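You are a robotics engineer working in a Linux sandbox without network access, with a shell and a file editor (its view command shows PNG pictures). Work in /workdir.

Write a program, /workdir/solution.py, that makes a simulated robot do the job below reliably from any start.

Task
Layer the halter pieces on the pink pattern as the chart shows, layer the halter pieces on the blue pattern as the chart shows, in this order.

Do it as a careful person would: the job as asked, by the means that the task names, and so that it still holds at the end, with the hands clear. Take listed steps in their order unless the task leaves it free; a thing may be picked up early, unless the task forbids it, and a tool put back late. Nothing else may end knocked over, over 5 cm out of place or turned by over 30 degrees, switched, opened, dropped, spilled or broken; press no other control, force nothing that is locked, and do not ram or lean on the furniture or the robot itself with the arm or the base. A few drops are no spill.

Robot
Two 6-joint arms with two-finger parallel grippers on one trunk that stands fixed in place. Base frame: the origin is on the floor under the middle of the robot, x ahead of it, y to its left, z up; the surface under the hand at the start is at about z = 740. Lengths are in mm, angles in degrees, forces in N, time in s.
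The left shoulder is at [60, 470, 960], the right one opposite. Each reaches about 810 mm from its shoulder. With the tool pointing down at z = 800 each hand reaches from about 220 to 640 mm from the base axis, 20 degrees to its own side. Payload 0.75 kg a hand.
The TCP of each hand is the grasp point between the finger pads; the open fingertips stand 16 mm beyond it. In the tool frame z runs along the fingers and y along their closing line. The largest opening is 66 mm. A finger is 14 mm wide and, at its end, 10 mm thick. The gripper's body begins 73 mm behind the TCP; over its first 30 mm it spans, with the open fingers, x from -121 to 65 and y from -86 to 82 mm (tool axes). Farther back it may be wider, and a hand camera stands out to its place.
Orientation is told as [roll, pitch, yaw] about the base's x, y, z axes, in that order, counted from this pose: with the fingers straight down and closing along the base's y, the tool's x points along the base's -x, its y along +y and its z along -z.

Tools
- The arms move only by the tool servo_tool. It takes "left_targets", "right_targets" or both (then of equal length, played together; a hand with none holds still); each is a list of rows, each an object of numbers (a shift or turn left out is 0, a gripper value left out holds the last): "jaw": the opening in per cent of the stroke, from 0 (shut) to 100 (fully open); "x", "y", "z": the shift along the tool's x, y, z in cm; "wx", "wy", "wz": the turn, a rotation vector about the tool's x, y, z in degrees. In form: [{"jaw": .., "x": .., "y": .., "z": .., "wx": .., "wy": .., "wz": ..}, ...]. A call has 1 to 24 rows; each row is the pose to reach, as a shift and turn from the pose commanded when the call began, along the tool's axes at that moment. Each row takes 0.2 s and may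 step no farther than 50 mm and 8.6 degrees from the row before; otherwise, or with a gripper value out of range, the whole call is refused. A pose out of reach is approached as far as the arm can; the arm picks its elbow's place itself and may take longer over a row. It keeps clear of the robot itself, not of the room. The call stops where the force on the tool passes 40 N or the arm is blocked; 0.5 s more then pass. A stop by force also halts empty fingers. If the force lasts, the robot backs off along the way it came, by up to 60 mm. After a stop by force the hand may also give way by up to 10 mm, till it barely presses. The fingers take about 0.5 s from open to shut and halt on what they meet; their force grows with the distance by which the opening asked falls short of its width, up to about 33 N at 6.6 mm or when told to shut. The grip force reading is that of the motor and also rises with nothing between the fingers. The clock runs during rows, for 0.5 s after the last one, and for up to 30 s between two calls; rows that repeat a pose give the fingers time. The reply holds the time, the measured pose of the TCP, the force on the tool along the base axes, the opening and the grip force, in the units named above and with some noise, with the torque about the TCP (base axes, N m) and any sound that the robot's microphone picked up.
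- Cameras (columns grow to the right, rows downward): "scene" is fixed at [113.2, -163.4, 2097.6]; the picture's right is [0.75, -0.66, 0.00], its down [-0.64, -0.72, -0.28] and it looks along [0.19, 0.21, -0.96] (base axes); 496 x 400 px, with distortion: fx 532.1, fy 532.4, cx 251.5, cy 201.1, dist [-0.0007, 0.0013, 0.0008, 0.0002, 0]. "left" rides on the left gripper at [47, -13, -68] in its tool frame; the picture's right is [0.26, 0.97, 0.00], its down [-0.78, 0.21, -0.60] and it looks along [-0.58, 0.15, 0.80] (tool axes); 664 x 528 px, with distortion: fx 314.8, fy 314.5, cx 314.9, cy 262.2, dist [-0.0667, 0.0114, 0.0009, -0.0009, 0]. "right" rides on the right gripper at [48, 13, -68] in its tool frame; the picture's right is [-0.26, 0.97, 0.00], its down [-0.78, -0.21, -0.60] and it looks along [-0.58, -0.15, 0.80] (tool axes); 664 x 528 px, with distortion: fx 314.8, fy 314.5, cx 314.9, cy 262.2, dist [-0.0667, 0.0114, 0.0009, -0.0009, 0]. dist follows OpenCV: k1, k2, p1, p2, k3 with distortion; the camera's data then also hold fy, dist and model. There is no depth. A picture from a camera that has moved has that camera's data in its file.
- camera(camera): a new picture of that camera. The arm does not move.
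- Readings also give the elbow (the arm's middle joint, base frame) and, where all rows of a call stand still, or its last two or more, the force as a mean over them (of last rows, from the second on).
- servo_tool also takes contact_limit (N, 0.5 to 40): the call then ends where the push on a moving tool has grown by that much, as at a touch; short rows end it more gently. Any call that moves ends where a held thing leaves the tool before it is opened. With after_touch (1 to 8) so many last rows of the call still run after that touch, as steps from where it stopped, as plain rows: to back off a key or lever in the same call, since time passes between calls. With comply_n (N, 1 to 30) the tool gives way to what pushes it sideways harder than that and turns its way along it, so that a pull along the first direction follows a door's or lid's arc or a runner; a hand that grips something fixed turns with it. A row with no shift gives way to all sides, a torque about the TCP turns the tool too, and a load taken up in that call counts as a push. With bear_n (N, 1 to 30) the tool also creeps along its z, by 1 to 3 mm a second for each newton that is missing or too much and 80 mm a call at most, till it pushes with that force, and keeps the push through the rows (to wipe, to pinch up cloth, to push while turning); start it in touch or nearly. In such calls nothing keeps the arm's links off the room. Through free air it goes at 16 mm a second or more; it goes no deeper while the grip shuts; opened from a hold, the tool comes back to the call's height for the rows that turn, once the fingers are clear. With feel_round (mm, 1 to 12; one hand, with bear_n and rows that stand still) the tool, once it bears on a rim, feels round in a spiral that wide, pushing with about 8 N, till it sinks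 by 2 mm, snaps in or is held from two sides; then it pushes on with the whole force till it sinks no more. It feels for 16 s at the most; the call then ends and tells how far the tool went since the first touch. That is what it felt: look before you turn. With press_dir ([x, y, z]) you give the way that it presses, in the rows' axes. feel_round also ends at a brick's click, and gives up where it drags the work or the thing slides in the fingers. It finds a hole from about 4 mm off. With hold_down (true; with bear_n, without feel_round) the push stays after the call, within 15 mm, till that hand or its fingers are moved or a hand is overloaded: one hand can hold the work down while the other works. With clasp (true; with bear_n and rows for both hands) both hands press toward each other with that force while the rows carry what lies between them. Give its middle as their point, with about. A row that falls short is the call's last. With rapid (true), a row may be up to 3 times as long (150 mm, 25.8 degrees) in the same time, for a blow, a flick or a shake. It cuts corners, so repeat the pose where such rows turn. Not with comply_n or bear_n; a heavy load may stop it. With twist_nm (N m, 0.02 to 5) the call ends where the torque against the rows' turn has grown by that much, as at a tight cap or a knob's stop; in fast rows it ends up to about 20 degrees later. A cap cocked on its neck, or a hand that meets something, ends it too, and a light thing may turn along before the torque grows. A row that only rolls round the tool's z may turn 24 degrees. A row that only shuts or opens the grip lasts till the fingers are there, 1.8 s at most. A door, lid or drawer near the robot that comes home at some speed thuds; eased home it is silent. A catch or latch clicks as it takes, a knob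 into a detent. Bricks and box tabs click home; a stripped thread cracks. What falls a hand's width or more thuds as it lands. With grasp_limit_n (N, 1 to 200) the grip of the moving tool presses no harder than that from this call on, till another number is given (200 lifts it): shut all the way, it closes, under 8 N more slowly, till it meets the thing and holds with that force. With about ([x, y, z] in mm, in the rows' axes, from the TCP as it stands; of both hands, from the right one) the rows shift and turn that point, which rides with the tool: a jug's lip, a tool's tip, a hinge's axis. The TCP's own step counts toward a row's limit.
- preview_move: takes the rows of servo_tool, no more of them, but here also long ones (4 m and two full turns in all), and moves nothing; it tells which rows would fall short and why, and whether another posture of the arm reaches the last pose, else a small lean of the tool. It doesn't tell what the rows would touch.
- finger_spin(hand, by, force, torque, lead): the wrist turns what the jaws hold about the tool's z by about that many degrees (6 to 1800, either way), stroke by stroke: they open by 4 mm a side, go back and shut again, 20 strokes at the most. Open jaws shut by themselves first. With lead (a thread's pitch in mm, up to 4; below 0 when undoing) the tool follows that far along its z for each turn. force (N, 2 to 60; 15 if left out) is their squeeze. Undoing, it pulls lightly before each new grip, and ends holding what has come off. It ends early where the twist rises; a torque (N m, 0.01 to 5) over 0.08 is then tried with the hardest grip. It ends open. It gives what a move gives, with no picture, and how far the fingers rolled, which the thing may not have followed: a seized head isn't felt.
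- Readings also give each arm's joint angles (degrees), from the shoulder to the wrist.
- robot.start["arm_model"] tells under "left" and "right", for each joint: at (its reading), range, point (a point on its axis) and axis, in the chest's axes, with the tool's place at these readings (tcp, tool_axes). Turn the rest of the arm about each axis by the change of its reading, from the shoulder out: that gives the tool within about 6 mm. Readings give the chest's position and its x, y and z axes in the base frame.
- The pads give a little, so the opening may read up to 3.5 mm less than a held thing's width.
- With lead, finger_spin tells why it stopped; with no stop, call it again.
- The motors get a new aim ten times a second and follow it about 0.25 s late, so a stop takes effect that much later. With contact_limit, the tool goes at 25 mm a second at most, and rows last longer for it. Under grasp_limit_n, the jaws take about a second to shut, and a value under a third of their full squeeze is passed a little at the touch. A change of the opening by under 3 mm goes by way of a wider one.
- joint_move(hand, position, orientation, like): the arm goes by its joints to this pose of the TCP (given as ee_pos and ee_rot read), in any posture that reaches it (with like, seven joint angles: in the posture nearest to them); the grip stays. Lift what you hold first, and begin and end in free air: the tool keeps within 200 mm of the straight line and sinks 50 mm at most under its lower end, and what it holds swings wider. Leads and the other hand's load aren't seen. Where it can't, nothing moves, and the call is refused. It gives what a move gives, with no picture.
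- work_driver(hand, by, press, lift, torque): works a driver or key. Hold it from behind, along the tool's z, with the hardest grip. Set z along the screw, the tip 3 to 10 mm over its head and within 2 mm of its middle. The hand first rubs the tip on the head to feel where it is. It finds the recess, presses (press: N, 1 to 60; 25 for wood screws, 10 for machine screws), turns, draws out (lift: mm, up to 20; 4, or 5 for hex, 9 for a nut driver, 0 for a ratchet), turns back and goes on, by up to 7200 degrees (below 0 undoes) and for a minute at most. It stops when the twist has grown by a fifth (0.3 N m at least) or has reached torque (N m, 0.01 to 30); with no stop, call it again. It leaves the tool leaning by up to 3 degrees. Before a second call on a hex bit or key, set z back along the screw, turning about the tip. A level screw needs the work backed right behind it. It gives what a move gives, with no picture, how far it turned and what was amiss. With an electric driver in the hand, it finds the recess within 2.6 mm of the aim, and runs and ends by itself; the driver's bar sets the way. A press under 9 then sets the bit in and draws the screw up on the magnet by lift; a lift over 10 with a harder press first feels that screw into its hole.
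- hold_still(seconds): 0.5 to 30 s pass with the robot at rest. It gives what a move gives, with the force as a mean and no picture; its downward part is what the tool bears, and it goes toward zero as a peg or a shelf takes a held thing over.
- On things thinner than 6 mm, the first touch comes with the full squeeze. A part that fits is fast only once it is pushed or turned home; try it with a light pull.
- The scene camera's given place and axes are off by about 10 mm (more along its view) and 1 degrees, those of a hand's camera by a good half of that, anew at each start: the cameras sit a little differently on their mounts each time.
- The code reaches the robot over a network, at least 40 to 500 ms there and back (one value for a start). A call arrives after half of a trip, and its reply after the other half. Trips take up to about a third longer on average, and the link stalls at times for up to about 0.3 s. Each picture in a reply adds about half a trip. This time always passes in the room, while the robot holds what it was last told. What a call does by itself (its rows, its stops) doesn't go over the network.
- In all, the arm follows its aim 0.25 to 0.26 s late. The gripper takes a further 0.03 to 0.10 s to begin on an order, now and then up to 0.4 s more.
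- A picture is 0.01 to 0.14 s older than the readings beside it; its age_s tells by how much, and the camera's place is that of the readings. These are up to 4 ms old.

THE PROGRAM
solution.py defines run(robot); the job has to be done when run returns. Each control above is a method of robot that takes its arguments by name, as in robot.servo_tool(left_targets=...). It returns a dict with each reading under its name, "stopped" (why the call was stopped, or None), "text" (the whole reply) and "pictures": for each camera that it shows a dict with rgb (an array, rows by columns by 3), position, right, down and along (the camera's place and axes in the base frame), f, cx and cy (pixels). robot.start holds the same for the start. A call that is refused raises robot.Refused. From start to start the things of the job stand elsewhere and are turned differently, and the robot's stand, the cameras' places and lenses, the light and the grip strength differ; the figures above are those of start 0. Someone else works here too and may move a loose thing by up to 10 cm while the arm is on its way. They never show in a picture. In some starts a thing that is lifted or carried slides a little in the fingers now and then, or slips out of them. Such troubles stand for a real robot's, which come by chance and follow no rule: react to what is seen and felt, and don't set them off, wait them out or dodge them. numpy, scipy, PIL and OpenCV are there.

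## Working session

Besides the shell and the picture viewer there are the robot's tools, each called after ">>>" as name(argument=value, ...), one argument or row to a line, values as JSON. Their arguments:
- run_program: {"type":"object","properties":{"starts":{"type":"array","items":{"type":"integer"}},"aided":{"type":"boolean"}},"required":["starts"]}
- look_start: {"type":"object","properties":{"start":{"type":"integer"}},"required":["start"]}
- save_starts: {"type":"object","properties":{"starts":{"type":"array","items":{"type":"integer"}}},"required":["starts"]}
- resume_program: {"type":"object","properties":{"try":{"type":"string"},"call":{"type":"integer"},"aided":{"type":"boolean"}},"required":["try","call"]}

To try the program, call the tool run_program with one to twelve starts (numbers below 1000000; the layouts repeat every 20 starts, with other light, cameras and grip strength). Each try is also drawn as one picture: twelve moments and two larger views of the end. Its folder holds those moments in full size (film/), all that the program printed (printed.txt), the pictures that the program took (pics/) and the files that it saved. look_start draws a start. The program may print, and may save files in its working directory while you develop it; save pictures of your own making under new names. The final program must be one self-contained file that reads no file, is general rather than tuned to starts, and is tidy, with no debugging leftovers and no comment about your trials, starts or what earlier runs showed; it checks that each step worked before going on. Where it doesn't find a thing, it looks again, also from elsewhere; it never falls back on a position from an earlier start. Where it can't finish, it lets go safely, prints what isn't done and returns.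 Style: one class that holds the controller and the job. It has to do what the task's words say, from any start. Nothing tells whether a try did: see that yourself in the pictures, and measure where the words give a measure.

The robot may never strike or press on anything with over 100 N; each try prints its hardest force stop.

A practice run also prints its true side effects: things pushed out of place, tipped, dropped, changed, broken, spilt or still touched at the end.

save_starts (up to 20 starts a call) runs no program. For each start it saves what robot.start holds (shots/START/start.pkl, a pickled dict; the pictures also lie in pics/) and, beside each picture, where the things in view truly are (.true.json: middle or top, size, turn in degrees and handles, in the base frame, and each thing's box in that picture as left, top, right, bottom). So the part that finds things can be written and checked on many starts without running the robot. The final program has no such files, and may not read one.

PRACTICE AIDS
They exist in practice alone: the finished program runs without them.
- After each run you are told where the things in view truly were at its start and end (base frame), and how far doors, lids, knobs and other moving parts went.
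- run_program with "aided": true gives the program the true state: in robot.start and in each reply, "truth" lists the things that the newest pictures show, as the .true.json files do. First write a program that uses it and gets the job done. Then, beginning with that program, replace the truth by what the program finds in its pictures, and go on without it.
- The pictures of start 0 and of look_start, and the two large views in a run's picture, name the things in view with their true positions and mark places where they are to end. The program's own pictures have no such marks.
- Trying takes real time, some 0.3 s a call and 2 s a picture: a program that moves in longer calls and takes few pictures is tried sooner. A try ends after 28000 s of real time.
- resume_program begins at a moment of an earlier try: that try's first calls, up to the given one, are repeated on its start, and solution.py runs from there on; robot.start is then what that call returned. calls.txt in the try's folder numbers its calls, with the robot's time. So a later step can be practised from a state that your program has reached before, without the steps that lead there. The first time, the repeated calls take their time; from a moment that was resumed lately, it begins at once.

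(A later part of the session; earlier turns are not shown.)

```bash
cd /workdir; cat dev/p1.py
```

```text
"""Layers the halter pieces on the pink pattern and then on the blue one.

Lengths are in mm and angles in radians. A hand's pose is the middle between its fingertips with the tool's
axes. Places are told in the frame of the cutting mat's grid, which lies close to the robot's base frame.
"""
import itertools
from types import SimpleNamespace

import cv2
import numpy as np
from scipy import ndimage
from scipy.spatial.transform import Rotation

HANDS = ("left", "right")
PATTERNS = ("pink", "blue")
LAYERS = ("gold", "mesh", "lining", "cup")
JOINTS = [0, 1, 3, 4, 5, 6]
UP = np.array([0.0, 0.0, 1.0])
DOWNWARD = np.diag([-1.0, 1.0, -1.0])
STROKE = 66.0
TIP = np.array([3.8, 0.0, 16.0])
WRIST, REACH = 216.0, 583.0  # from the fingertips to the wrist, and from there to the shoulder at most
WRIST_TURN = np.radians(168)
FRICTION = np.radians([[-0.15, -1.4, -0.4, -0.17, -0.35, -0.25], [0.15, 0.95, 0.4, 0.17, 0.35, 0.25]])

# Silhouette of a fingertip, from the middle of its end: pairs of points along three edges.
FINGER_EDGES = np.array([[[3.5, 0, 0], [-3.5, 0, 0]], [[-5.4, 0.1, -1.2], [-15.4, 2.8, -30]],
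                         [[11.2, 14.4, -30], [5.2, 2.4, -1.2]]])

MAT_Z = 749.0
CARRY_Z = 935.0
STAND_X, STAND_Z = 160.0, 818.0  # the front edge and the top of the robot's own stand
GRID = np.array([19.95, 19.96])

# Half of a cloth piece's outline, from the apex round to the middle of the base.
HALF_OUTLINE = np.array([[75, 0], [71.6, 5], [66.4, 10], [53.4, 20], [38.3, 30], [21.1, 40], [2.2, 50],
                         [-19.3, 60], [-31.7, 65], [-46.3, 70], [-54.6, 72], [-63, 73], [-64.8, 70],
                         [-67.1, 65], [-68.7, 60], [-70.8, 50], [-72.3, 40], [-74.1, 20], [-74.8, 0]])
OUTLINE = np.vstack([HALF_OUTLINE, HALF_OUTLINE[-2:0:-1] * [1, -1]])
APEX = np.array([75.0, 0.0])
CENTROID = np.array([-17.0, 0.0])
AXLE = np.array([-45.0, 0.0])  # the point of a dragged piece that doesn't slide sideways
CLOTH_THICKNESS = 1.4

# Poses within a piece that put the apex, the left corner or the right corner (index -1) in the apex's place.
CORNERS = np.array([[0.0, 0.0, 0.0], [-23.0, 9.5, 2.133], [-23.0, -9.5, -2.133]])
PATTERN_Z = MAT_Z + 4

# For turning a piece over: the hand's height and its lead over the piece's middle while dragging, and its last pitch.
TOW_HEIGHT, TOW_LEAD, FLIP_PITCH = 60.0, 38.0, np.radians(20)
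FLIP_GAIN, HOME_HEIGHT, FAIR_TOW = 19.0, 30.0, 150.0
FINGER_ROOM = APEX + [[x, y] for x in (-12, -2) for y in (-34, -24, 24, 34)]

# Logarithms of colours against the mat's: red less green, blue less green, green; and the speckle.
TONES = {"mat": (0.0, 0.0, 0.0, 0.02), "glitter": (0.39, -0.15, 0.3, 0.03), "plain": (0.41, -0.43, -0.04, 0.005),
         "mesh": (0.31, 0.09, 0.58, 0.003), "lining": (0.48, -0.04, 0.21, 0.004), "cup": (0.32, 0.12, -0.58, 0.01),
         "pink": (0.68, 0.26, 0.16, 0.004), "blue": (0.02, 0.35, 0.29, 0.004)}
TONE_SPREAD = np.array([0.06, 0.06, 0.3, 0.012])
FACES = {"gold": ("glitter", "plain"), "mesh": ("mesh",), "lining": ("lining",), "cup": ("cup",),
         "pink": ("pink",), "blue": ("blue",)}
SIZES = {"gold": 1.0, "mesh": 1.0, "lining": 1.0, "cup": 0.722, "pink": 1.067, "blue": 1.067}

# The plan is a picture of the work area from above.
PLAN_CORNER, PLAN_CELL, PLAN_SHAPE = np.array([130.0, -700.0]), 2.0, (300, 700)


def rotation(vector):
    return Rotation.from_rotvec(vector).as_matrix()


def rotvec(matrix):
    return Rotation.from_matrix(matrix).as_rotvec()


def unit(v):
    return v / np.linalg.norm(v, axis=-1, keepdims=True)


def wrap(value, period=2 * np.pi):
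    return (value + period / 2) % period - period / 2


def turned(points, angle):
    c, s = np.cos(angle), np.sin(angle)
    return np.asarray(points) @ np.array([[c, s], [-s, c]])


def placed(points, pose):
    return turned(points, pose[2]) + pose[:2]


def within(points, pose):
    return turned(np.asarray(points) - pose[:2], -pose[2])


def joined(pose, part):
    return np.r_[placed(part[:2], pose), pose[2] + part[2]]


def inverse(pose):
    return np.r_[-turned(pose[:2], -pose[2]), -pose[2]]


def along(points, poses):
    """Points of a piece in each of its poses."""
    cos, sin, (x, y) = np.cos(poses[:, 2:]), np.sin(poses[:, 2:]), points.T
    return np.stack([cos * x - sin * y, sin * x + cos * y], -1) + poses[:, None, :2]


def trailing(axles, headings):
    """The poses of a piece from the places of its axle."""
    return np.column_stack([axles - AXLE[0] * np.column_stack([np.cos(headings), np.sin(headings)]), headings])


def slack(height):
    """How far a corner comes back toward the piece when it is lifted."""
    return np.interp(height, [10, 25, 50, 60, 80, 100], [0, 5, 21, 30, 48, 67])


def raised(points, z):
    points = np.asarray(points, float)
    return np.concatenate([points, np.broadcast_to(z, points.shape[:-1])[..., None]], -1)


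def tool_axes(yaw, tilt=0.0):
    """Fingers down, turned about the vertical, then tilted about their closing line."""
    return rotation(UP * yaw) @ rotation([0, tilt, 0]) @ DOWNWARD


def camera_axes(picture):
    u, _, v = np.linalg.svd(np.column_stack([picture["right"], picture["down"], picture["along"]]))
    return u @ v


def project(picture, place, axes, points):
    """Pixels of points; those outside the lens's field fall far off the picture."""
    local = (points - place) @ axes
    depth = np.maximum(local[..., 2], 1e-3)
    x, y = local[..., 0] / depth, local[..., 1] / depth
    k1, k2, p1, p2, k3 = picture.get("dist", np.zeros(5))
    r2 = np.minimum(x * x + y * y, 4.0)
    radial = 1 + r2 * (k1 + r2 * (k2 + r2 * k3))
    u = picture["f"] * (x * radial + 2 * p1 * x * y + p2 * (r2 + 2 * x * x)) + picture["cx"]
    v = picture.get("fy", picture["f"]) * (y * radial + p1 * (r2 + 2 * y * y) + 2 * p2 * x * y) + picture["cy"]
    return np.where((r2 < 4.0)[..., None], np.stack([u, v], -1), -1e3)


def rays(picture, pixels):
    lens = np.array([[picture["f"], 0, picture["cx"]], [0, picture.get("fy", picture["f"]), picture["cy"]], [0, 0, 1]])
    flat = cv2.undistortPointsIter(np.asarray(pixels, float).reshape(-1, 1, 2), lens,
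                                   np.asarray(picture.get("dist", np.zeros(5)), float), None, None, (3, 20, 1e-9))
    return raised(flat.reshape(-1, 2), 1.0)


def sample(image, pixels):
    flat = pixels.reshape(pixels.shape[0], -1, 2).astype(np.float32)
    values = cv2.remap(image, flat[..., 0], flat[..., 1], cv2.INTER_LINEAR)
    return values.reshape(pixels.shape[:-1] + image.shape[2:])


def rim(outline, count):
    """Evenly spaced points on a closed outline, with their outward normals."""
    closed = np.vstack([outline, outline[:1]])
    run = np.r_[0, np.cumsum(np.linalg.norm(np.diff(closed, axis=0), axis=1))]
    at = (np.arange(count) + 0.5) * run[-1] / count
    side = np.searchsorted(run, at) - 1
    along = unit(closed[side + 1] - closed[side])
    return closed[side] + along * (at - run[side])[:, None], np.column_stack([along[:, 1], -along[:, 0]])


TIPS = along(APEX[None], CORNERS)[:, 0]
BODY = np.vstack([rim(OUTLINE, 30)[0], rim((OUTLINE + CENTROID) / 2, 15)[0]])


class GiveUp(Exception):
    """A step cannot be done."""


class Dropped(GiveUp):
    """What was held has left the fingers."""


class HalterJob:
    def __init__(self, robot):
        self.robot = robot
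        self.state = robot.start
        self.arms = {hand: self.describe_arm(hand) for hand in HANDS}
        self.grid_origin = None
        self.cells = PLAN_CORNER + PLAN_CELL * np.stack(np.indices(PLAN_SHAPE), -1)
        self.plan = np.full(PLAN_SHAPE, -1)
        self.plan_worth = np.zeros(PLAN_SHAPE)
        self.stacks = {}

    # ---------------------------------------------------------------- kinematics

    def describe_arm(self, hand):
        model, chest = self.state["arm_model"][hand], np.array(self.state["chest position"])
        picture = self.state["pictures"][hand]
        tcp, axes = self.read_pose(hand)
        u, _, v = np.linalg.svd(np.array(model["tool_axes"]).T)
        arm = SimpleNamespace(
            name=hand, home=np.radians(model["at"])[JOINTS], limits=np.radians(model["range"])[JOINTS],
            points=np.array(model["point"])[JOINTS] + chest, pivots=unit(np.array(model["axis"])[JOINTS]),
            tcp=np.array(model["tcp"]) + chest, axes=u @ v, side=1.0 if hand == "left" else -1.0,
            mount=axes.T @ (picture["position"] - tcp), mount_axes=axes.T @ camera_axes(picture),
            errors=np.zeros(24), expected=np.zeros(24), sightings=[], tip=TIP.copy(),
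            band=FRICTION.copy(), slide=np.full(6, 0.5),
            command=(tcp, axes), jaw=STROKE, turn=np.zeros(3), mat=np.array([86.0, 114.0, 100.0]), load=None)
        arm.q = arm.aim = arm.home
        return arm

    def read_pose(self, hand):
        turn = Rotation.from_euler("xyz", self.state[hand + "_ee_rot"], degrees=True).as_matrix()
        return np.array(self.state[hand + "_ee_pos"], float), turn @ DOWNWARD

    @staticmethod
    def chain(arm, q):
        """The TCP, the tool's axes, and the joints' axes and places, as the robot itself reckons them."""
        axes, shift, pivots, points = np.eye(3), np.zeros(3), np.empty((6, 3)), np.empty((6, 3))
        for i, turn in enumerate(rotation(arm.pivots * (q - arm.home)[:, None])):
            pivots[i], points[i] = axes @ arm.pivots[i], axes @ arm.points[i] + shift
            axes = axes @ turn
            shift = points[i] - axes @ arm.points[i]
        return axes @ arm.tcp + shift, axes @ arm.axes, pivots, points

    def true_chain(self, arm, q):
        """The same with the arm's errors: joint offsets, sag, and the turn and shift of its foot."""
        tcp, _, pivots, points = self.chain(arm, q)
        load = np.cross(pivots, tcp - points)[:, 2] / 400
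        tcp, axes, pivots, points = self.chain(arm, q + arm.errors[:6] + arm.errors[6:12] * load)
        turn, foot = rotation(arm.errors[12:15]), arm.points[1]
        shift = foot + arm.errors[15:18] - turn @ foot
        return turn @ tcp + shift, turn @ axes, pivots @ turn.T, points @ turn.T + shift, load

    def tip_pose(self, arm, q=None):
        tcp, axes = self.true_chain(arm, arm.q if q is None else q)[:2]
        return tcp + axes @ (arm.tip + arm.errors[21:] - arm.expected[21:]), axes

    def camera_pose(self, arm, q):
        tcp, axes = self.true_chain(arm, q)[:2]
        return tcp + axes @ (arm.mount + arm.errors[21:]), axes @ rotation(arm.errors[18:21]) @ arm.mount_axes

    def solve(self, arm, place, axes, seed, as_read=False):
        """Joint readings for a pose of the fingertips, or of the TCP as read; and how far they miss it."""
        q = seed.copy()
        for _ in range(40):
            at, now, pivots, points = (self.chain if as_read else self.true_chain)(arm, q)[:4]
            if not as_read:
                at = at + now @ (arm.tip + arm.errors[21:] - arm.expected[21:])
            miss = np.r_[place - at, 200 * rotvec(axes @ now.T)]
            if np.linalg.norm(miss) < 0.02:
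                break
            jacobian = np.vstack([np.cross(pivots, at - points).T, 200 * pivots.T])
            step = np.linalg.solve(jacobian.T @ jacobian + 9 * np.eye(6), jacobian.T @ miss)
            q = np.clip(q + step / max(1, np.abs(step).max() / 0.4), *arm.limits.T)
        return q, np.linalg.norm(miss)

    # ---------------------------------------------------------------- motion

    def note(self, reply):
        self.state = reply
        for arm in self.arms.values():
            seed = np.radians(reply[arm.name + "_joint angles"])[JOINTS]
            arm.q = self.solve(arm, *self.read_pose(arm.name), seed, as_read=True)[0]

    @staticmethod
    def row(command, place, turn, jaw):
        tcp, axes = command
        values = np.r_[axes.T @ (place - tcp) / 10, np.degrees(rotvec(axes.T @ turn)), 100 * jaw / STROKE]
        return dict(zip(("x", "y", "z", "wx", "wy", "wz", "jaw"), values.tolist()))

    def send(self, arm, poses, **options):
        """Plays (TCP, axes, opening) rows as the robot reckons them; returns why it stopped, if it did."""
        rows, (tcp, axes) = [], arm.command
        for place, turn, jaw in poses:
            spin = rotvec(axes.T @ turn)
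            parts = int(max(np.linalg.norm(place - tcp) / 48, np.linalg.norm(spin) / np.radians(8.3))) + 1
            rows += [(tcp + (place - tcp) * k / parts, axes @ rotation(spin * k / parts), jaw)
                     for k in range(1, parts + 1)]
            tcp, axes = place, turn
        for first in range(0, len(rows), 24):
            part = rows[first:first + 24]
            targets = [self.row(arm.command, *pose) for pose in part]
            self.note(self.robot.servo_tool(**{arm.name + "_targets": targets}, **options))
            arm.command, arm.jaw = part[-1][:2], part[-1][2]
            stopped = self.state["stopped"] or ("out of reach" in self.state["text"] and "the pose is out of reach")
            if stopped:
                self.start_afresh(arm)
                return stopped
        return None

    def start_afresh(self, arm):
        """After a stop the robot takes the measured pose for the commanded one."""
        arm.command, arm.aim, arm.slide = self.read_pose(arm.name), arm.q, np.full(6, 0.5)

    def led(self, arm):
        """The pose to command: each joint's aim is led by its friction, toward the way it last moved."""
        return self.chain(arm, arm.aim + arm.band[0] + arm.slide * (arm.band[1] - arm.band[0]))[:2]

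    @staticmethod
    def learn_friction(arm):
        short = arm.aim - arm.q
        share = np.where(arm.slide == 1, [[0.4], [1]], np.where(arm.slide == 0, [[1], [0.4]], 0.4))
        band = np.clip(arm.band + share * short, -0.07, 0.07)
        width = np.clip(band[1] - band[0], 0.4 * np.ptp(FRICTION, axis=0), 3 * np.ptp(FRICTION, axis=0))
        held = band[0] + arm.slide * (band[1] - band[0])
        arm.band = np.array([held - arm.slide * width, held + (1 - arm.slide) * width])

    def follow(self, arm, poses, jaw=None, rest=1, touching=False, **options):
        """Runs the fingertips through poses, a row each."""
        jaws = np.broadcast_to(arm.jaw if jaw is None else jaw, len(poses))
        rows = []
        for (place, axes), opening in zip(poses, jaws):
            q, miss = self.solve(arm, place, axes, arm.aim)
            if miss > 3:
                raise GiveUp(f"the {arm.name} hand cannot reach {np.round(place)}")
            arm.slide = np.clip(arm.slide + 3 * (q - arm.aim) / (arm.band[1] - arm.band[0]), 0, 1)
            arm.aim = q
            rows.append((*self.led(arm), opening))
        stopped = self.send(arm, rows + rows[-1:] * rest, **options)
        if rest and not touching and not stopped:
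            self.learn_friction(arm)
        return stopped

    @staticmethod
    def line(start, end, step=35.0, turn=0.12):
        spin = rotvec(start[1].T @ end[1])
        count = int(max(np.linalg.norm(end[0] - start[0]) / step, np.linalg.norm(spin) / turn)) + 1
        return [(start[0] + (end[0] - start[0]) * k / count, start[1] @ rotation(spin * k / count))
                for k in range(1, count + 1)]

    def aimed(self, arm):
        return self.tip_pose(arm, arm.aim)

    def move(self, arm, place, axes=None, step=35.0, **options):
        start = self.aimed(arm)
        end = np.asarray(place, float), start[1] if axes is None else axes
        return self.follow(arm, self.line(start, end, step), **options)

    def measure_friction(self, arm):
        """Moves all joints a little one way and back, and notes how far each falls short."""
        for side in (1, 0):
            arm.aim, arm.slide = arm.aim + np.radians(side - 0.5), np.full(6, float(side))
            if self.send(arm, [(*self.led(arm), arm.jaw)] * 2):
                return
            arm.band[side] += arm.aim - arm.q

    def nudge(self, arm, way):
        """A short step of the aim, with the joints' friction overcome at once. Returns where the fingertips get to."""
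        place, axes = self.aimed(arm)
        step = self.solve(arm, place + way, axes, arm.aim)[0] - arm.aim
        arm.slide = np.where(np.abs(step) > 0.05 * np.abs(step).max(), step > 0, arm.slide).astype(float)
        arm.aim = arm.aim + step
        stopped = self.send(arm, [(*self.led(arm), arm.jaw)])
        if stopped:
            raise GiveUp(f"the {arm.name} hand was stopped: {stopped[:90]}")
        return self.tip_pose(arm)[0]

    def settle(self, arm, near=0.8, tries=4):
        """Urges on each joint that friction holds short of its aim."""
        for _ in range(tries):
            if np.linalg.norm(self.tip_pose(arm)[0] - self.aimed(arm)[0]) < near:
                break
            short = arm.aim - arm.q
            arm.slide = np.where(np.abs(short) > np.radians(0.07), short > 0, arm.slide).astype(float)
            self.send(arm, [(*self.led(arm), arm.jaw)] * 2)
            self.learn_friction(arm)

    @staticmethod
    def stretch(arm, place, axes):
        return np.linalg.norm(place - WRIST * axes[:, 2] - arm.points[1])

    @staticmethod
    def outward(arm, point):
        """The distance and the bearing of a point from an arm's shoulder, seen from above."""
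        x, y = np.asarray(point)[:2] - arm.points[1, :2]
        return np.hypot(x, y), np.arctan2(y, x)

    def leaned(self, arm, place, yaw=0.0, pitch=0.0, roll=0.0):
        """The tool's axes, leaned toward the shoulder as far as the reach demands."""
        axes = rotation([roll, 0, 0]) @ tool_axes(yaw, pitch)
        hinge = np.cross(UP, unit((arm.points[1] - place) * [1, 1, 0]))
        for angle in np.radians(np.arange(55)):
            if self.stretch(arm, place, rotation(hinge * angle) @ axes) < REACH:
                return rotation(hinge * angle) @ axes
        raise GiveUp(f"the {arm.name} hand cannot reach {np.round(place)}")

    def travel(self, arm, *stops, step=30.0, **options):
        """Goes through stops of (x, y, z, yaw, pitch, roll); angles left out are 0."""
        way = np.r_[self.aimed(arm)[0], arm.turn][None]
        for stop in stops:
            stop = np.r_[stop, np.zeros(6 - len(stop))]
            count = int(max(np.linalg.norm((stop - way[-1])[:3]) / step, np.abs(stop - way[-1])[3:].max() / 0.12)) + 1
            way = np.vstack([way, np.linspace(way[-1], stop, count + 1)[1:]])
        for _ in range(2):
            stopped = self.follow(arm, [(row[:3], self.leaned(arm, row[:3], *row[3:])) for row in way[1:]], **options)
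            reached = np.linalg.norm(way[:-1, :3] - self.tip_pose(arm)[0], axis=1).argmin() if stopped else -1
            arm.turn, way = way[reached, 3:], way[reached:]
            if arm.load and self.state[arm.name + "_opening"] < 0.6:
                raise Dropped(f"the {arm.load} piece slipped from the fingers")
            if not stopped:
                return
        raise GiveUp(f"the {arm.name} hand was stopped: {stopped[:90]}")

    def cross(self, arm, stop, **options):
        """Rises first, and goes to a stop over everything on the table."""
        place = self.aimed(arm)[0]
        rise = [np.r_[max(place[0], STAND_X + 60), place[1], 860, arm.turn]] if place[2] < 850 else []
        self.travel(arm, *rise, stop, **options)

    def park(self, arm):
        if np.linalg.norm(self.aimed(arm)[0] - [330, 420 * arm.side, 960]) > 5:
            self.cross(arm, [330, 420 * arm.side, 960], step=45, rest=0)

    def other(self, arm):
        return self.arms[HANDS[arm.side > 0]]

    def grip(self, arm, opening, **options):
        self.note(self.robot.servo_tool(**{arm.name + "_targets": [{"jaw": 100 * opening / STROKE}]}, **options))
        arm.jaw = opening
        if self.state["stopped"]:
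            self.start_afresh(arm)

    # ---------------------------------------------------------------- calibration

    def look(self, arm):
        """A picture from a hand at rest, with the camera's true pose; the mat's grid refines the arm's errors."""
        picture = self.robot.camera(camera=arm.name)["pictures"][arm.name]
        axes = camera_axes(picture) @ arm.mount_axes.T
        q = self.solve(arm, picture["position"] - axes @ arm.mount, axes, arm.q, as_read=True)[0]
        arm.q = q
        return self.register(arm, picture, q)

    def register(self, arm, picture, q):
        place, axes = self.camera_pose(arm, q)
        found = self.fit_grid(picture, place, axes, sure=len(arm.sightings) >= 3)
        if found is not None:
            axes, height, node = found
            if self.grid_origin is None:
                self.grid_origin = place[:2] + node
            place = np.r_[place[:2] + wrap(self.grid_origin - place[:2] - node, GRID), MAT_Z + height]
            arm.sightings.append((q, place, axes))
            self.calibrate(arm)
        return self.view_of(arm, picture, place, axes)

    def calibrate(self, arm):
        spread = np.r_[np.radians([0.6, 0.5, 0.5, 3, 3, 3]), np.radians([0.4] * 6), np.radians([0.3] * 3), [6, 6, 3],
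                       np.radians([0.4] * 3), [1.5] * 3]
        scale = np.r_[[1 / 0.3] * 3, [1 / np.radians(0.06)] * 3]
        for _ in range(3):
            normal, pull = np.diag(spread ** -2.0), (arm.expected - arm.errors) / spread ** 2
            for q, place, axes in arm.sightings[:6] + arm.sightings[6:][-24:]:
                _, tool, pivots, points, load = self.true_chain(arm, q)
                at, now = self.camera_pose(arm, q)
                joints = np.vstack([np.cross(pivots, at - points).T, pivots.T])
                foot = np.vstack([np.cross(np.eye(3), at - points[1]).T, np.eye(3)])
                zero = np.zeros((3, 3))
                jacobian = np.hstack([joints, joints * load, foot, np.eye(6, 3), np.block([[zero, tool], [tool, zero]])])
                jacobian *= scale[:, None]
                miss = np.r_[place - at, rotvec(axes @ now.T)] * scale
                weight = 1 / np.sqrt(1 + miss @ miss / 50)
                normal += weight * jacobian.T @ jacobian
                pull += weight * jacobian.T @ miss
            arm.errors = arm.errors + np.linalg.solve(normal, pull)

    @staticmethod
    def mat_mask(rgb):
        red, green, blue = cv2.split(cv2.GaussianBlur(rgb.astype(np.float32), (0, 0), 1.5) + 4)
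        return (green > 1.12 * red) & (green > 0.97 * blue) & (green > 35)

    def grid_lines(self, rgb):
        """Pixels on thin bright lines of the mat, with the lines' directions and strengths."""
        mat = cv2.erode(self.mat_mask(rgb).astype(np.uint8), np.ones((7, 7), np.uint8)) > 0
        light = cv2.GaussianBlur(np.log(rgb.astype(np.float32).sum(2) + 30), (0, 0), 1.2)
        gx, gy = cv2.Sobel(light, -1, 1, 0) / 8, cv2.Sobel(light, -1, 0, 1) / 8
        xx, yy, xy = (cv2.Sobel(light, -1, *order) / 4 for order in ((2, 0), (0, 2), (1, 1)))
        a, b = (yy - xx) / 2, -xy
        strength = np.hypot(a, b) - (xx + yy) / 2
        across = np.arctan2(b, a) / 2
        offset = (gx * np.cos(across) + gy * np.sin(across)) / np.maximum(strength, 1e-6)
        ridge = mat & (xx + yy < 0) & (strength > 0.002)
        mean_a, mean_b, total = (cv2.GaussianBlur(v * strength * ridge, (0, 0), 2.5) for v in (a, b, np.hypot(a, b)))
        straight = np.hypot(mean_a, mean_b) / (total + 1e-12)
        v, u = np.nonzero(ridge & (np.abs(offset) < 0.6) & (straight > 0.7))
        best = np.argsort(-(strength * straight)[v, u])[:5000]
        v, u = v[best], u[best]
        pixels = np.column_stack([u + offset[v, u] * np.cos(across[v, u]), v + offset[v, u] * np.sin(across[v, u])])
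        angle = np.arctan2(mean_b[v, u], mean_a[v, u]) / 2
        return pixels, np.column_stack([-np.sin(angle), np.cos(angle)]), strength[v, u]

    def fit_grid(self, picture, place, axes, sure):
        """The camera's axes, its height and the way to a grid node under it, or None without a clear grid."""
        pixels, along, strength = self.grid_lines(picture["rgb"])
        if len(pixels) < 400:
            return None
        sight = unit(rays(picture, pixels))
        planes = unit(np.cross(sight, rays(picture, pixels + along)))
        near = (sight @ axes[2]) < -0.45
        if near.sum() < 400:
            return None
        sight, planes = sight[near], planes[near]
        trust = np.minimum(strength[near] / np.percentile(strength[near], 70), 1)
        each = np.arange(len(sight))

        # Each line's plane of sight holds one of the grid's two directions.
        askew = np.abs((planes @ axes.T)[:, :2]) / np.sqrt(np.maximum(1 - (sight @ axes.T)[:, :2] ** 2, 0.05))
        across = 1 - askew.argmin(1)
        trust = trust * (askew.min(1) < (0.15 if sure else 0.25))

        # Under the right turn and height the lines fall evenly spaced; their phase gives the node.
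        span, few = np.radians([0] if sure else np.arange(-7.5, 8, 1.25)), np.nonzero(trust)[0][::1 if sure else 5]
        heights = place[2] - MAT_Z + np.arange(-6, 7) * (0.5 if sure else 2.0)
        members, best = np.eye(2, dtype=np.float32)[across[few]] * trust[few, None].astype(np.float32), -1
        for turn in rotation(np.stack(np.meshgrid(span, span, span), -1).reshape(-1, 3)) @ axes:
            seen = sight[few] @ turn.T
            slope = seen[np.arange(len(few)), across[few]] / -seen[:, 2] / GRID[across[few]]
            phase = np.outer(2 * np.pi * heights, slope).astype(np.float32)
            sums = np.cos(phase) @ members + 1j * (np.sin(phase) @ members)
            score = np.abs(sums).sum(1)
            if score.max() > best:
                best, axes, height = score.max(), turn, heights[score.argmax()]
                node = np.angle(sums[score.argmax()]) / (2 * np.pi) * GRID

        for width in (4, 3, 2, 1.5, 1, 0.8, 0.8, 0.8):
            seen = sight @ axes.T
            hit = seen * (height / -seen[:, 2:])
            slant = np.eye(3)[across] + np.outer(hit[each, across] / height, UP)
            pixel = np.linalg.norm((slant @ axes)[:, :2], axis=1) * (hit @ axes[:, 2]) / picture["f"]
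            miss = wrap(hit[each, across] - node[across], GRID[across]) / pixel
            jacobian = np.column_stack([np.cross(hit, slant), slant[:, 2], -np.eye(2)[across]]) / pixel[:, None]
            weight = trust / (1 + (miss / width) ** 2) ** 2
            normal = jacobian.T * weight @ jacobian + 1e-3 * np.eye(6)
            step = -np.linalg.solve(normal, jacobian.T * weight @ miss)
            axes, height, node = rotation(step[:3]) @ axes, height + step[3], node + step[4:]
        doubt = np.sqrt(np.diag(np.linalg.inv(normal)))
        if trust[np.abs(miss) < 1].sum() < 0.6 * trust.sum() or doubt[3:].max() > 0.7:
            return None
        return axes, height, node

    def find_fingertips(self, arm, picture, opening):
        """Fits the fingertips' silhouettes, which tells how the camera sits on its mount; returns the fit's share."""
        steps = [np.linspace(0, 1, n)[:, None] for n in (6, 20, 20)]
        half = np.vstack([a + (b - a) * t for (a, b), t in zip(FINGER_EDGES, steps)]) + [0, opening / 2, 0]
        runs = np.vstack([np.tile(unit(b - a), (len(t), 1)) for (a, b), t in zip(FINGER_EDGES, steps)])
        points, runs = np.vstack([half, half * [1, -1, 1]]) + TIP, np.vstack([runs, runs * [-1, 1, -1]])

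        def seen(shift, where=points):
            return project(picture, arm.mount + shift, arm.mount_axes, where)

        def normals_at(shift):
            along = unit(seen(shift, points + runs) - seen(shift))
            return np.column_stack([-along[:, 1], along[:, 0]])

        light = cv2.GaussianBlur(picture["rgb"].max(2).astype(np.float32), (0, 0), 0.9)
        shifts = np.stack(np.meshgrid(*[np.arange(-20, 21, 1.33)] * 3), -1).reshape(-1, 1, 3)
        pixels, normals, level = seen(shifts), normals_at(np.zeros(3)), np.log(light + 15)
        contrast = sample(level, pixels + 3.5 * normals) - sample(level, pixels - 3.5 * normals)
        shift = shifts[np.argmax(np.clip(contrast, -0.4, 0.4).mean(1)), 0]
        for span in (5, 3, 2, 2):
            pixels, normals, t = seen(shift), normals_at(shift), np.arange(-span, span, 0.1)
            probe = pixels[:, None] + t[:, None] * normals[:, None]
            rise = sample(light, probe + 0.7 * normals[:, None]) - sample(light, probe - 0.7 * normals[:, None])
            miss = t[rise.argmax(1)]
            weight = np.clip(rise.max(1) / 10, 0, 1) / (1 + (2 * miss / span) ** 2) ** 2
            jacobian = np.column_stack([((seen(shift + d) - pixels) * normals).sum(1) for d in np.eye(3)])
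            shift = shift + np.linalg.solve(jacobian.T * weight @ jacobian + np.eye(3), jacobian.T * weight @ miss)
        arm.errors[21:] = arm.expected[21:] = shift
        return np.mean((np.abs(miss) < 1.2) & (rise.max(1) > 2))
```

```bash
cd /workdir; cat dev/p2.py
```

```text
    # ---------------------------------------------------------------- seeing

    def view_of(self, arm, picture, place, axes):
        """A picture with its camera's pose and its tones."""
        rgb, mat = picture["rgb"].astype(np.float32), self.mat_mask(picture["rgb"])
        if mat.sum() > 3000:
            arm.mat = np.median(rgb[mat], axis=0)
        red, green, blue = cv2.split(np.log((cv2.GaussianBlur(rgb, (0, 0), 0.7) + 5) / (arm.mat + 5)).astype(np.float32))
        ripple = np.abs(red + green - cv2.GaussianBlur(red + green, (0, 0), 4)) / 2
        speckle = cv2.medianBlur(np.minimum(ripple * 2000, 60).astype(np.uint8), 15).astype(np.float32) / 2000
        return SimpleNamespace(arm=arm, picture=picture, place=place, axes=axes,
                               tones=cv2.merge([red - green, blue - green, green, speckle]))

    @staticmethod
    def pixels_of(view, points):
        """Where points lie in a view, and whether they are in it and clear of the open fingers."""
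        arm, pixels = view.arm, project(view.picture, view.place, view.axes, points)
        clear = ((pixels > 2) & (pixels < np.array(view.tones.shape[1::-1]) - 3)).all(-1)
        sight = unit((points - view.place) @ view.axes @ arm.mount_axes.T)
        for side in ([1, 1, 1], [1, -1, 1]):
            edges = (FINGER_EDGES + [0, STROKE / 2, 0]) * side + TIP - arm.mount - arm.expected[21:]
            walls = unit(np.cross(edges[:, 0], edges[:, 1]))
            walls *= np.sign(walls @ edges.mean((0, 1)))[:, None]
            clear &= (sight @ walls.T).min(-1) < -0.025
        return pixels, clear

    def from_above(self, view):
        """The tone that a view shows in each cell of the plan, and how steeply it sees the cell."""
        points = raised(self.cells, MAT_Z + 2)
        pixels, clear = self.pixels_of(view, points)
        tones = sample(cv2.GaussianBlur(view.tones, (0, 0), 1.5), pixels)
        distance = np.linalg.norm((tones[..., None, :] - list(TONES.values())) / TONE_SPREAD, axis=-1)
        return distance.argmin(-1), clear * unit(view.place - points)[..., 2]

    def draw_plan(self, view, anew=True):
        """Enters a view where it is the steepest; anew, also wherever it is steep enough."""
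        tones, worth = self.from_above(view)
        better = worth > np.clip(self.plan_worth, 0.45, 0.72 if anew else 1.0)
        self.plan[better], self.plan_worth[better] = tones[better], worth[better]

    def shows(self, *tones):
        return np.isin(self.plan, [list(TONES).index(tone) for tone in tones])

    def things(self, kind):
        """The things of a kind in the plan, with their middles, their main faces and the bearing of a corner."""
        whole = cv2.contourArea(OUTLINE.astype(np.float32)) * (SIZES[kind] / PLAN_CELL) ** 2
        labels = ndimage.label(ndimage.binary_opening(self.shows(*FACES[kind]), iterations=2))[0]
        ground, found = self.shows("mat", "plain", *PATTERNS), []
        for label in np.nonzero(np.bincount(labels.ravel())[1:] > 0.25 * whole)[0] + 1:
            blob = ndimage.binary_fill_holes(labels == label)
            ring = ndimage.binary_dilation(blob, iterations=8) & ~ndimage.binary_dilation(blob, iterations=3)
            if blob.sum() < 1.7 * whole and ground[ring].mean() > 0.5:
                middle = self.cells[blob].mean(0)
                found.append(SimpleNamespace(
                    kind=kind, blob=blob, middle=middle, share=blob.sum() / whole,
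                    bearing=np.angle((((self.cells[blob] - middle) @ [1, 1j]) ** 3).sum()) / 3,
                    face=max(FACES[kind], key=lambda face: self.shows(face)[blob].sum())))
        return found

    def loose(self, kind):
        """The things of a kind that are not yet part of a stack, the most complete first."""
        taken = [stack.pose[:2] for stack in self.stacks.values() if kind in LAYERS[:stack.layers]]
        free = [thing for thing in self.things(kind) if all(np.linalg.norm(thing.middle - at) > 60 for at in taken)]
        return sorted(free, key=lambda thing: abs(np.log(thing.share)))

    def fit_outline(self, view, face, size, pose, height, spans=(8, 4, 2.5, 2, 2), part=(CENTROID, np.inf)):
        """Draws an outline onto the edges of a face's colour near it, using the part within a radius of a point.

        height gives the heights of points of the rim. Returns the pose, the share of the visible rim that fits,
        and the share of it that has the face's colour just inside.
        """
        points, normals = rim(OUTLINE * size, 150)
        used = np.linalg.norm(points - part[0], axis=1) < part[1]
        points, normals, pose = points[used], normals[used], np.array(pose, float)
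        for span in spans:
            at, out, t = placed(points, pose), turned(normals, pose[2]), np.arange(-span - 2, span + 2.01, 0.25)
            probes = raised(at[:, None] + t[:, None] * out[:, None], np.reshape(height(at, out), (-1, 1)))
            pixels, clear = self.pixels_of(view, probes)
            tones = (sample(view.tones, pixels)[..., :3] - TONES[face][:3]) / (1.6 * TONE_SPREAD[:3])
            likeness = np.exp(-0.5 * (tones ** 2).sum(-1))
            change = np.linalg.norm((tones[:, 12:-4] - tones[:, 4:-12]) * [1, 1, 2], axis=2)
            score = np.sqrt(change) * likeness[:, :-16] * np.clip(1.3 - likeness[:, 16:] / (likeness[:, :-16] + 0.01), 0, 1)
            near = score > 0.6 * score.max(1, keepdims=True)
            miss = t[8:-8][(change * near).argmax(1)]
            visible, strength = clear.all(1), np.clip(score.max(1) / 0.3, 0, 1)
            weight = visible * strength / (1 + (2 * miss / span) ** 2) ** 2
            lever = at - pose[:2]
            jacobian = np.column_stack([out, lever[:, 0] * out[:, 1] - lever[:, 1] * out[:, 0]])
            pose += np.linalg.solve(jacobian.T * weight @ jacobian + np.diag([0.1, 0.1, 300]), jacobian.T * weight @ miss)
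        count = max(visible.sum(), len(points) / 2)
        return SimpleNamespace(pose=pose, fit=np.exp(-0.5 * (miss[visible & (strength > 0.5)] / 1.2) ** 2).sum() / count,
                               filled=(likeness[visible, 0] > 0.2).sum() / count)

    @staticmethod
    def rim_height(view):
        """Where its side faces the camera, a pattern's colour ends at the mat."""
        return lambda at, out: np.where(((view.place[:2] - at) * out).sum(1) > 0, MAT_Z + 1, PATTERN_Z)

    def fit_thing(self, view, thing, heading, z=MAT_Z + CLOTH_THICKNESS):
        """Gives a thing its pose. Its three corners are much alike; the one toward heading is the likeliest apex."""
        size, height = SIZES[thing.kind], self.rim_height(view) if thing.kind in PATTERNS else lambda *_: z
        fits = [self.fit_outline(view, thing.face, size, np.r_[thing.middle - turned(CENTROID * size, angle), angle], height)
                for angle in thing.bearing + np.radians([0, 120, 240])]
        best = max(fits, key=lambda found: found.fit + 0.06 * np.cos(found.pose[2] - heading))
        thing.pose, thing.fit, thing.filled = np.r_[best.pose[:2], wrap(best.pose[2])], best.fit, best.filled
        return thing

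    def fit_held(self, view, face, stack, guess, lift):
        """Fits a piece that lies on a stack but for its apex, which is held up by lift."""
        border, normals = rim(OUTLINE * SIZES[stack.colour], 60)

        def height(at, _):
            beyond = ((within(at, stack.pose)[:, None] - border) * normals).sum(2).max(1)
            station = np.linalg.norm(at - placed(APEX, guess), axis=1)
            lying = np.interp(beyond, [5, 35], [self.top_of(stack), MAT_Z]) + CLOTH_THICKNESS
            return lying + lift * np.clip(1 - station / 70, 0, 1) ** 2

        return self.fit_outline(view, face, 1.0, guess, height, (12, 6, 3, 2, 2), (-APEX, 123 if lift < 15 else 107))

    def find_corners(self, view, face, pose, z):
        """Where the three corners of a piece near a pose lie, each by itself, and how well the worst of them fits."""
        span = np.arange(-125.0, 126)
        cells = placed(CENTROID, pose) + np.stack(np.meshgrid(span, span, indexing="ij"), -1)
        pixels, clear = self.pixels_of(view, raised(cells, z))
        colours = np.array(list(TONES.values()))[:, :3]
        distance = np.linalg.norm((sample(view.tones, pixels)[..., None, :3] - colours) / TONE_SPREAD[:3], axis=-1)
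        labels = ndimage.label(ndimage.binary_opening(clear & (distance.argmin(-1) == list(TONES).index(face))))[0]
        cloth = cells[labels == np.bincount(labels[85:-85, 85:-85].ravel(), minlength=2)[1:].argmax() + 1]
        if len(cloth) < 3000:
            return None, 0.0
        corners, fits = [], []
        for tip, corner in zip(TIPS, CORNERS):
            reach = within(cloth, joined(pose, corner))[:, 0]
            end = cloth[reach > reach.max() - 2].mean(0) + turned([2, 0], pose[2] + corner[2])
            found = self.fit_outline(view, face, 1.0, np.r_[end - turned(tip, pose[2]), pose[2]], lambda *_: z,
                                     (6, 4, 2.5, 2), (tip, 50))
            corners.append(placed(tip, found.pose) if found.fit > 0.5 else end)
            fits.append(found.fit)
        return np.array(corners), min(fits)

    @staticmethod
    def top_of(stack):
        return PATTERN_Z + CLOTH_THICKNESS * stack.layers

    def look_at(self, arm, point, yaw=0.0):
        """A view with the point just below the open fingertips, entered in the plan."""
        self.park(self.other(arm))
        sight = arm.mount - TIP + 250 * unit(TIP + [14, 0, 0] - arm.mount)
        yaw, pitch, place = self.wound(arm, point, yaw), np.radians(10), raised(point, 910)
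        for _ in range(4):
            place = (place + raised(point, MAT_Z) - self.leaned(arm, place, yaw, pitch) @ sight) / 2
        self.cross(arm, np.r_[place, yaw, pitch], jaw=STROKE, rest=2)
        view = self.look(arm)
        self.draw_plan(view)
        return view

    def wound(self, arm, point, yaw):
        """The same yaw, wound to where the wrist can reach it."""
        bearing = self.outward(arm, point)[1]
        return bearing + np.clip(wrap(yaw - bearing), -WRIST_TURN, WRIST_TURN)

    def nearest_arm(self, *points):
        return min(self.arms.values(), key=lambda arm: max(self.outward(arm, point)[0] for point in points))

    def locate(self, kind, near, heading=0.0, arm=None):
        """Looks closely at the thing of a kind that was last seen near a point, and follows it if it has moved."""
        for attempt in range(4):
            view = self.look_at(arm or self.nearest_arm(near), near, yaw=[0.0, 0.0, 0.6, -0.6][attempt])
            found = [thing for thing in self.loose(kind) if np.linalg.norm(thing.middle - near) < 140]
            if not found:
                continue
            thing = min(found, key=lambda thing: np.linalg.norm(thing.middle - near))
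            centred, near = np.linalg.norm(thing.middle - near) < 25, thing.middle
            self.fit_thing(view, thing, heading)
            if centred and (thing.fit > 0.6 or attempt > 1):
                return thing
        raise GiveUp(f"the {kind} piece is not where it was")

    # ---------------------------------------------------------------- getting ready

    def prepare(self, arm):
        """Finds the fingertips in the hand's picture, and the arm's errors from three views of the grid."""
        x, y, turn = 380.0, 210.0 * arm.side, -arm.side * np.radians(70)
        self.travel(arm, [x, y, 900], rest=2)
        picture = self.robot.camera(camera=arm.name)["pictures"][arm.name]
        self.find_fingertips(arm, picture, STROKE)
        self.register(arm, picture, arm.q)
        for stop in ([x, y, 835, turn], [x + 40, y - 70 * arm.side, 850, turn / 3.5, np.radians(-15)]):
            self.travel(arm, stop, rest=2)
            self.look(arm)

    def join_frames(self, view):
        """Both arms must count the grid's lines alike: shifts an arm's frame to where its view agrees with the plan."""
        tones, worth = self.from_above(view)
        both, arm = (worth > 0.65) & (self.plan_worth > 0.65), view.arm
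        shifts = [GRID * [i, k] for i in (0, -1, 1) for k in (0, -1, 1)]
        shift = max(shifts, key=lambda way: (np.roll(tones, np.rint(way / PLAN_CELL).astype(int), (0, 1)) == self.plan)[both].sum())
        arm.errors[15:17] += shift
        arm.expected[15:17] += shift
        arm.sightings = [(q, place + raised(shift, 0), axes) for q, place, axes in arm.sightings]
        view.place = view.place + raised(shift, 0)

    def survey(self, first=False):
        """Draws the plan afresh from views of both hands."""
        self.plan_worth[:] = 0
        for arm in self.arms.values():
            self.park(self.other(arm))
            if first:
                self.prepare(arm)
            for count, (x, y) in enumerate(((250, 30), (430, 130), (430, 330), (250, 430), (250, 230))):
                self.cross(arm, [x, y * arm.side, 930, 0, np.radians(8)], jaw=STROKE, rest=2)
                view = self.look(arm)
                if first and count == 0:
                    self.join_frames(view)
                self.draw_plan(view, anew=False)
            if len(arm.sightings) < 3:
                raise GiveUp(f"the {arm.name} hand's camera finds no grid on the mat")
```

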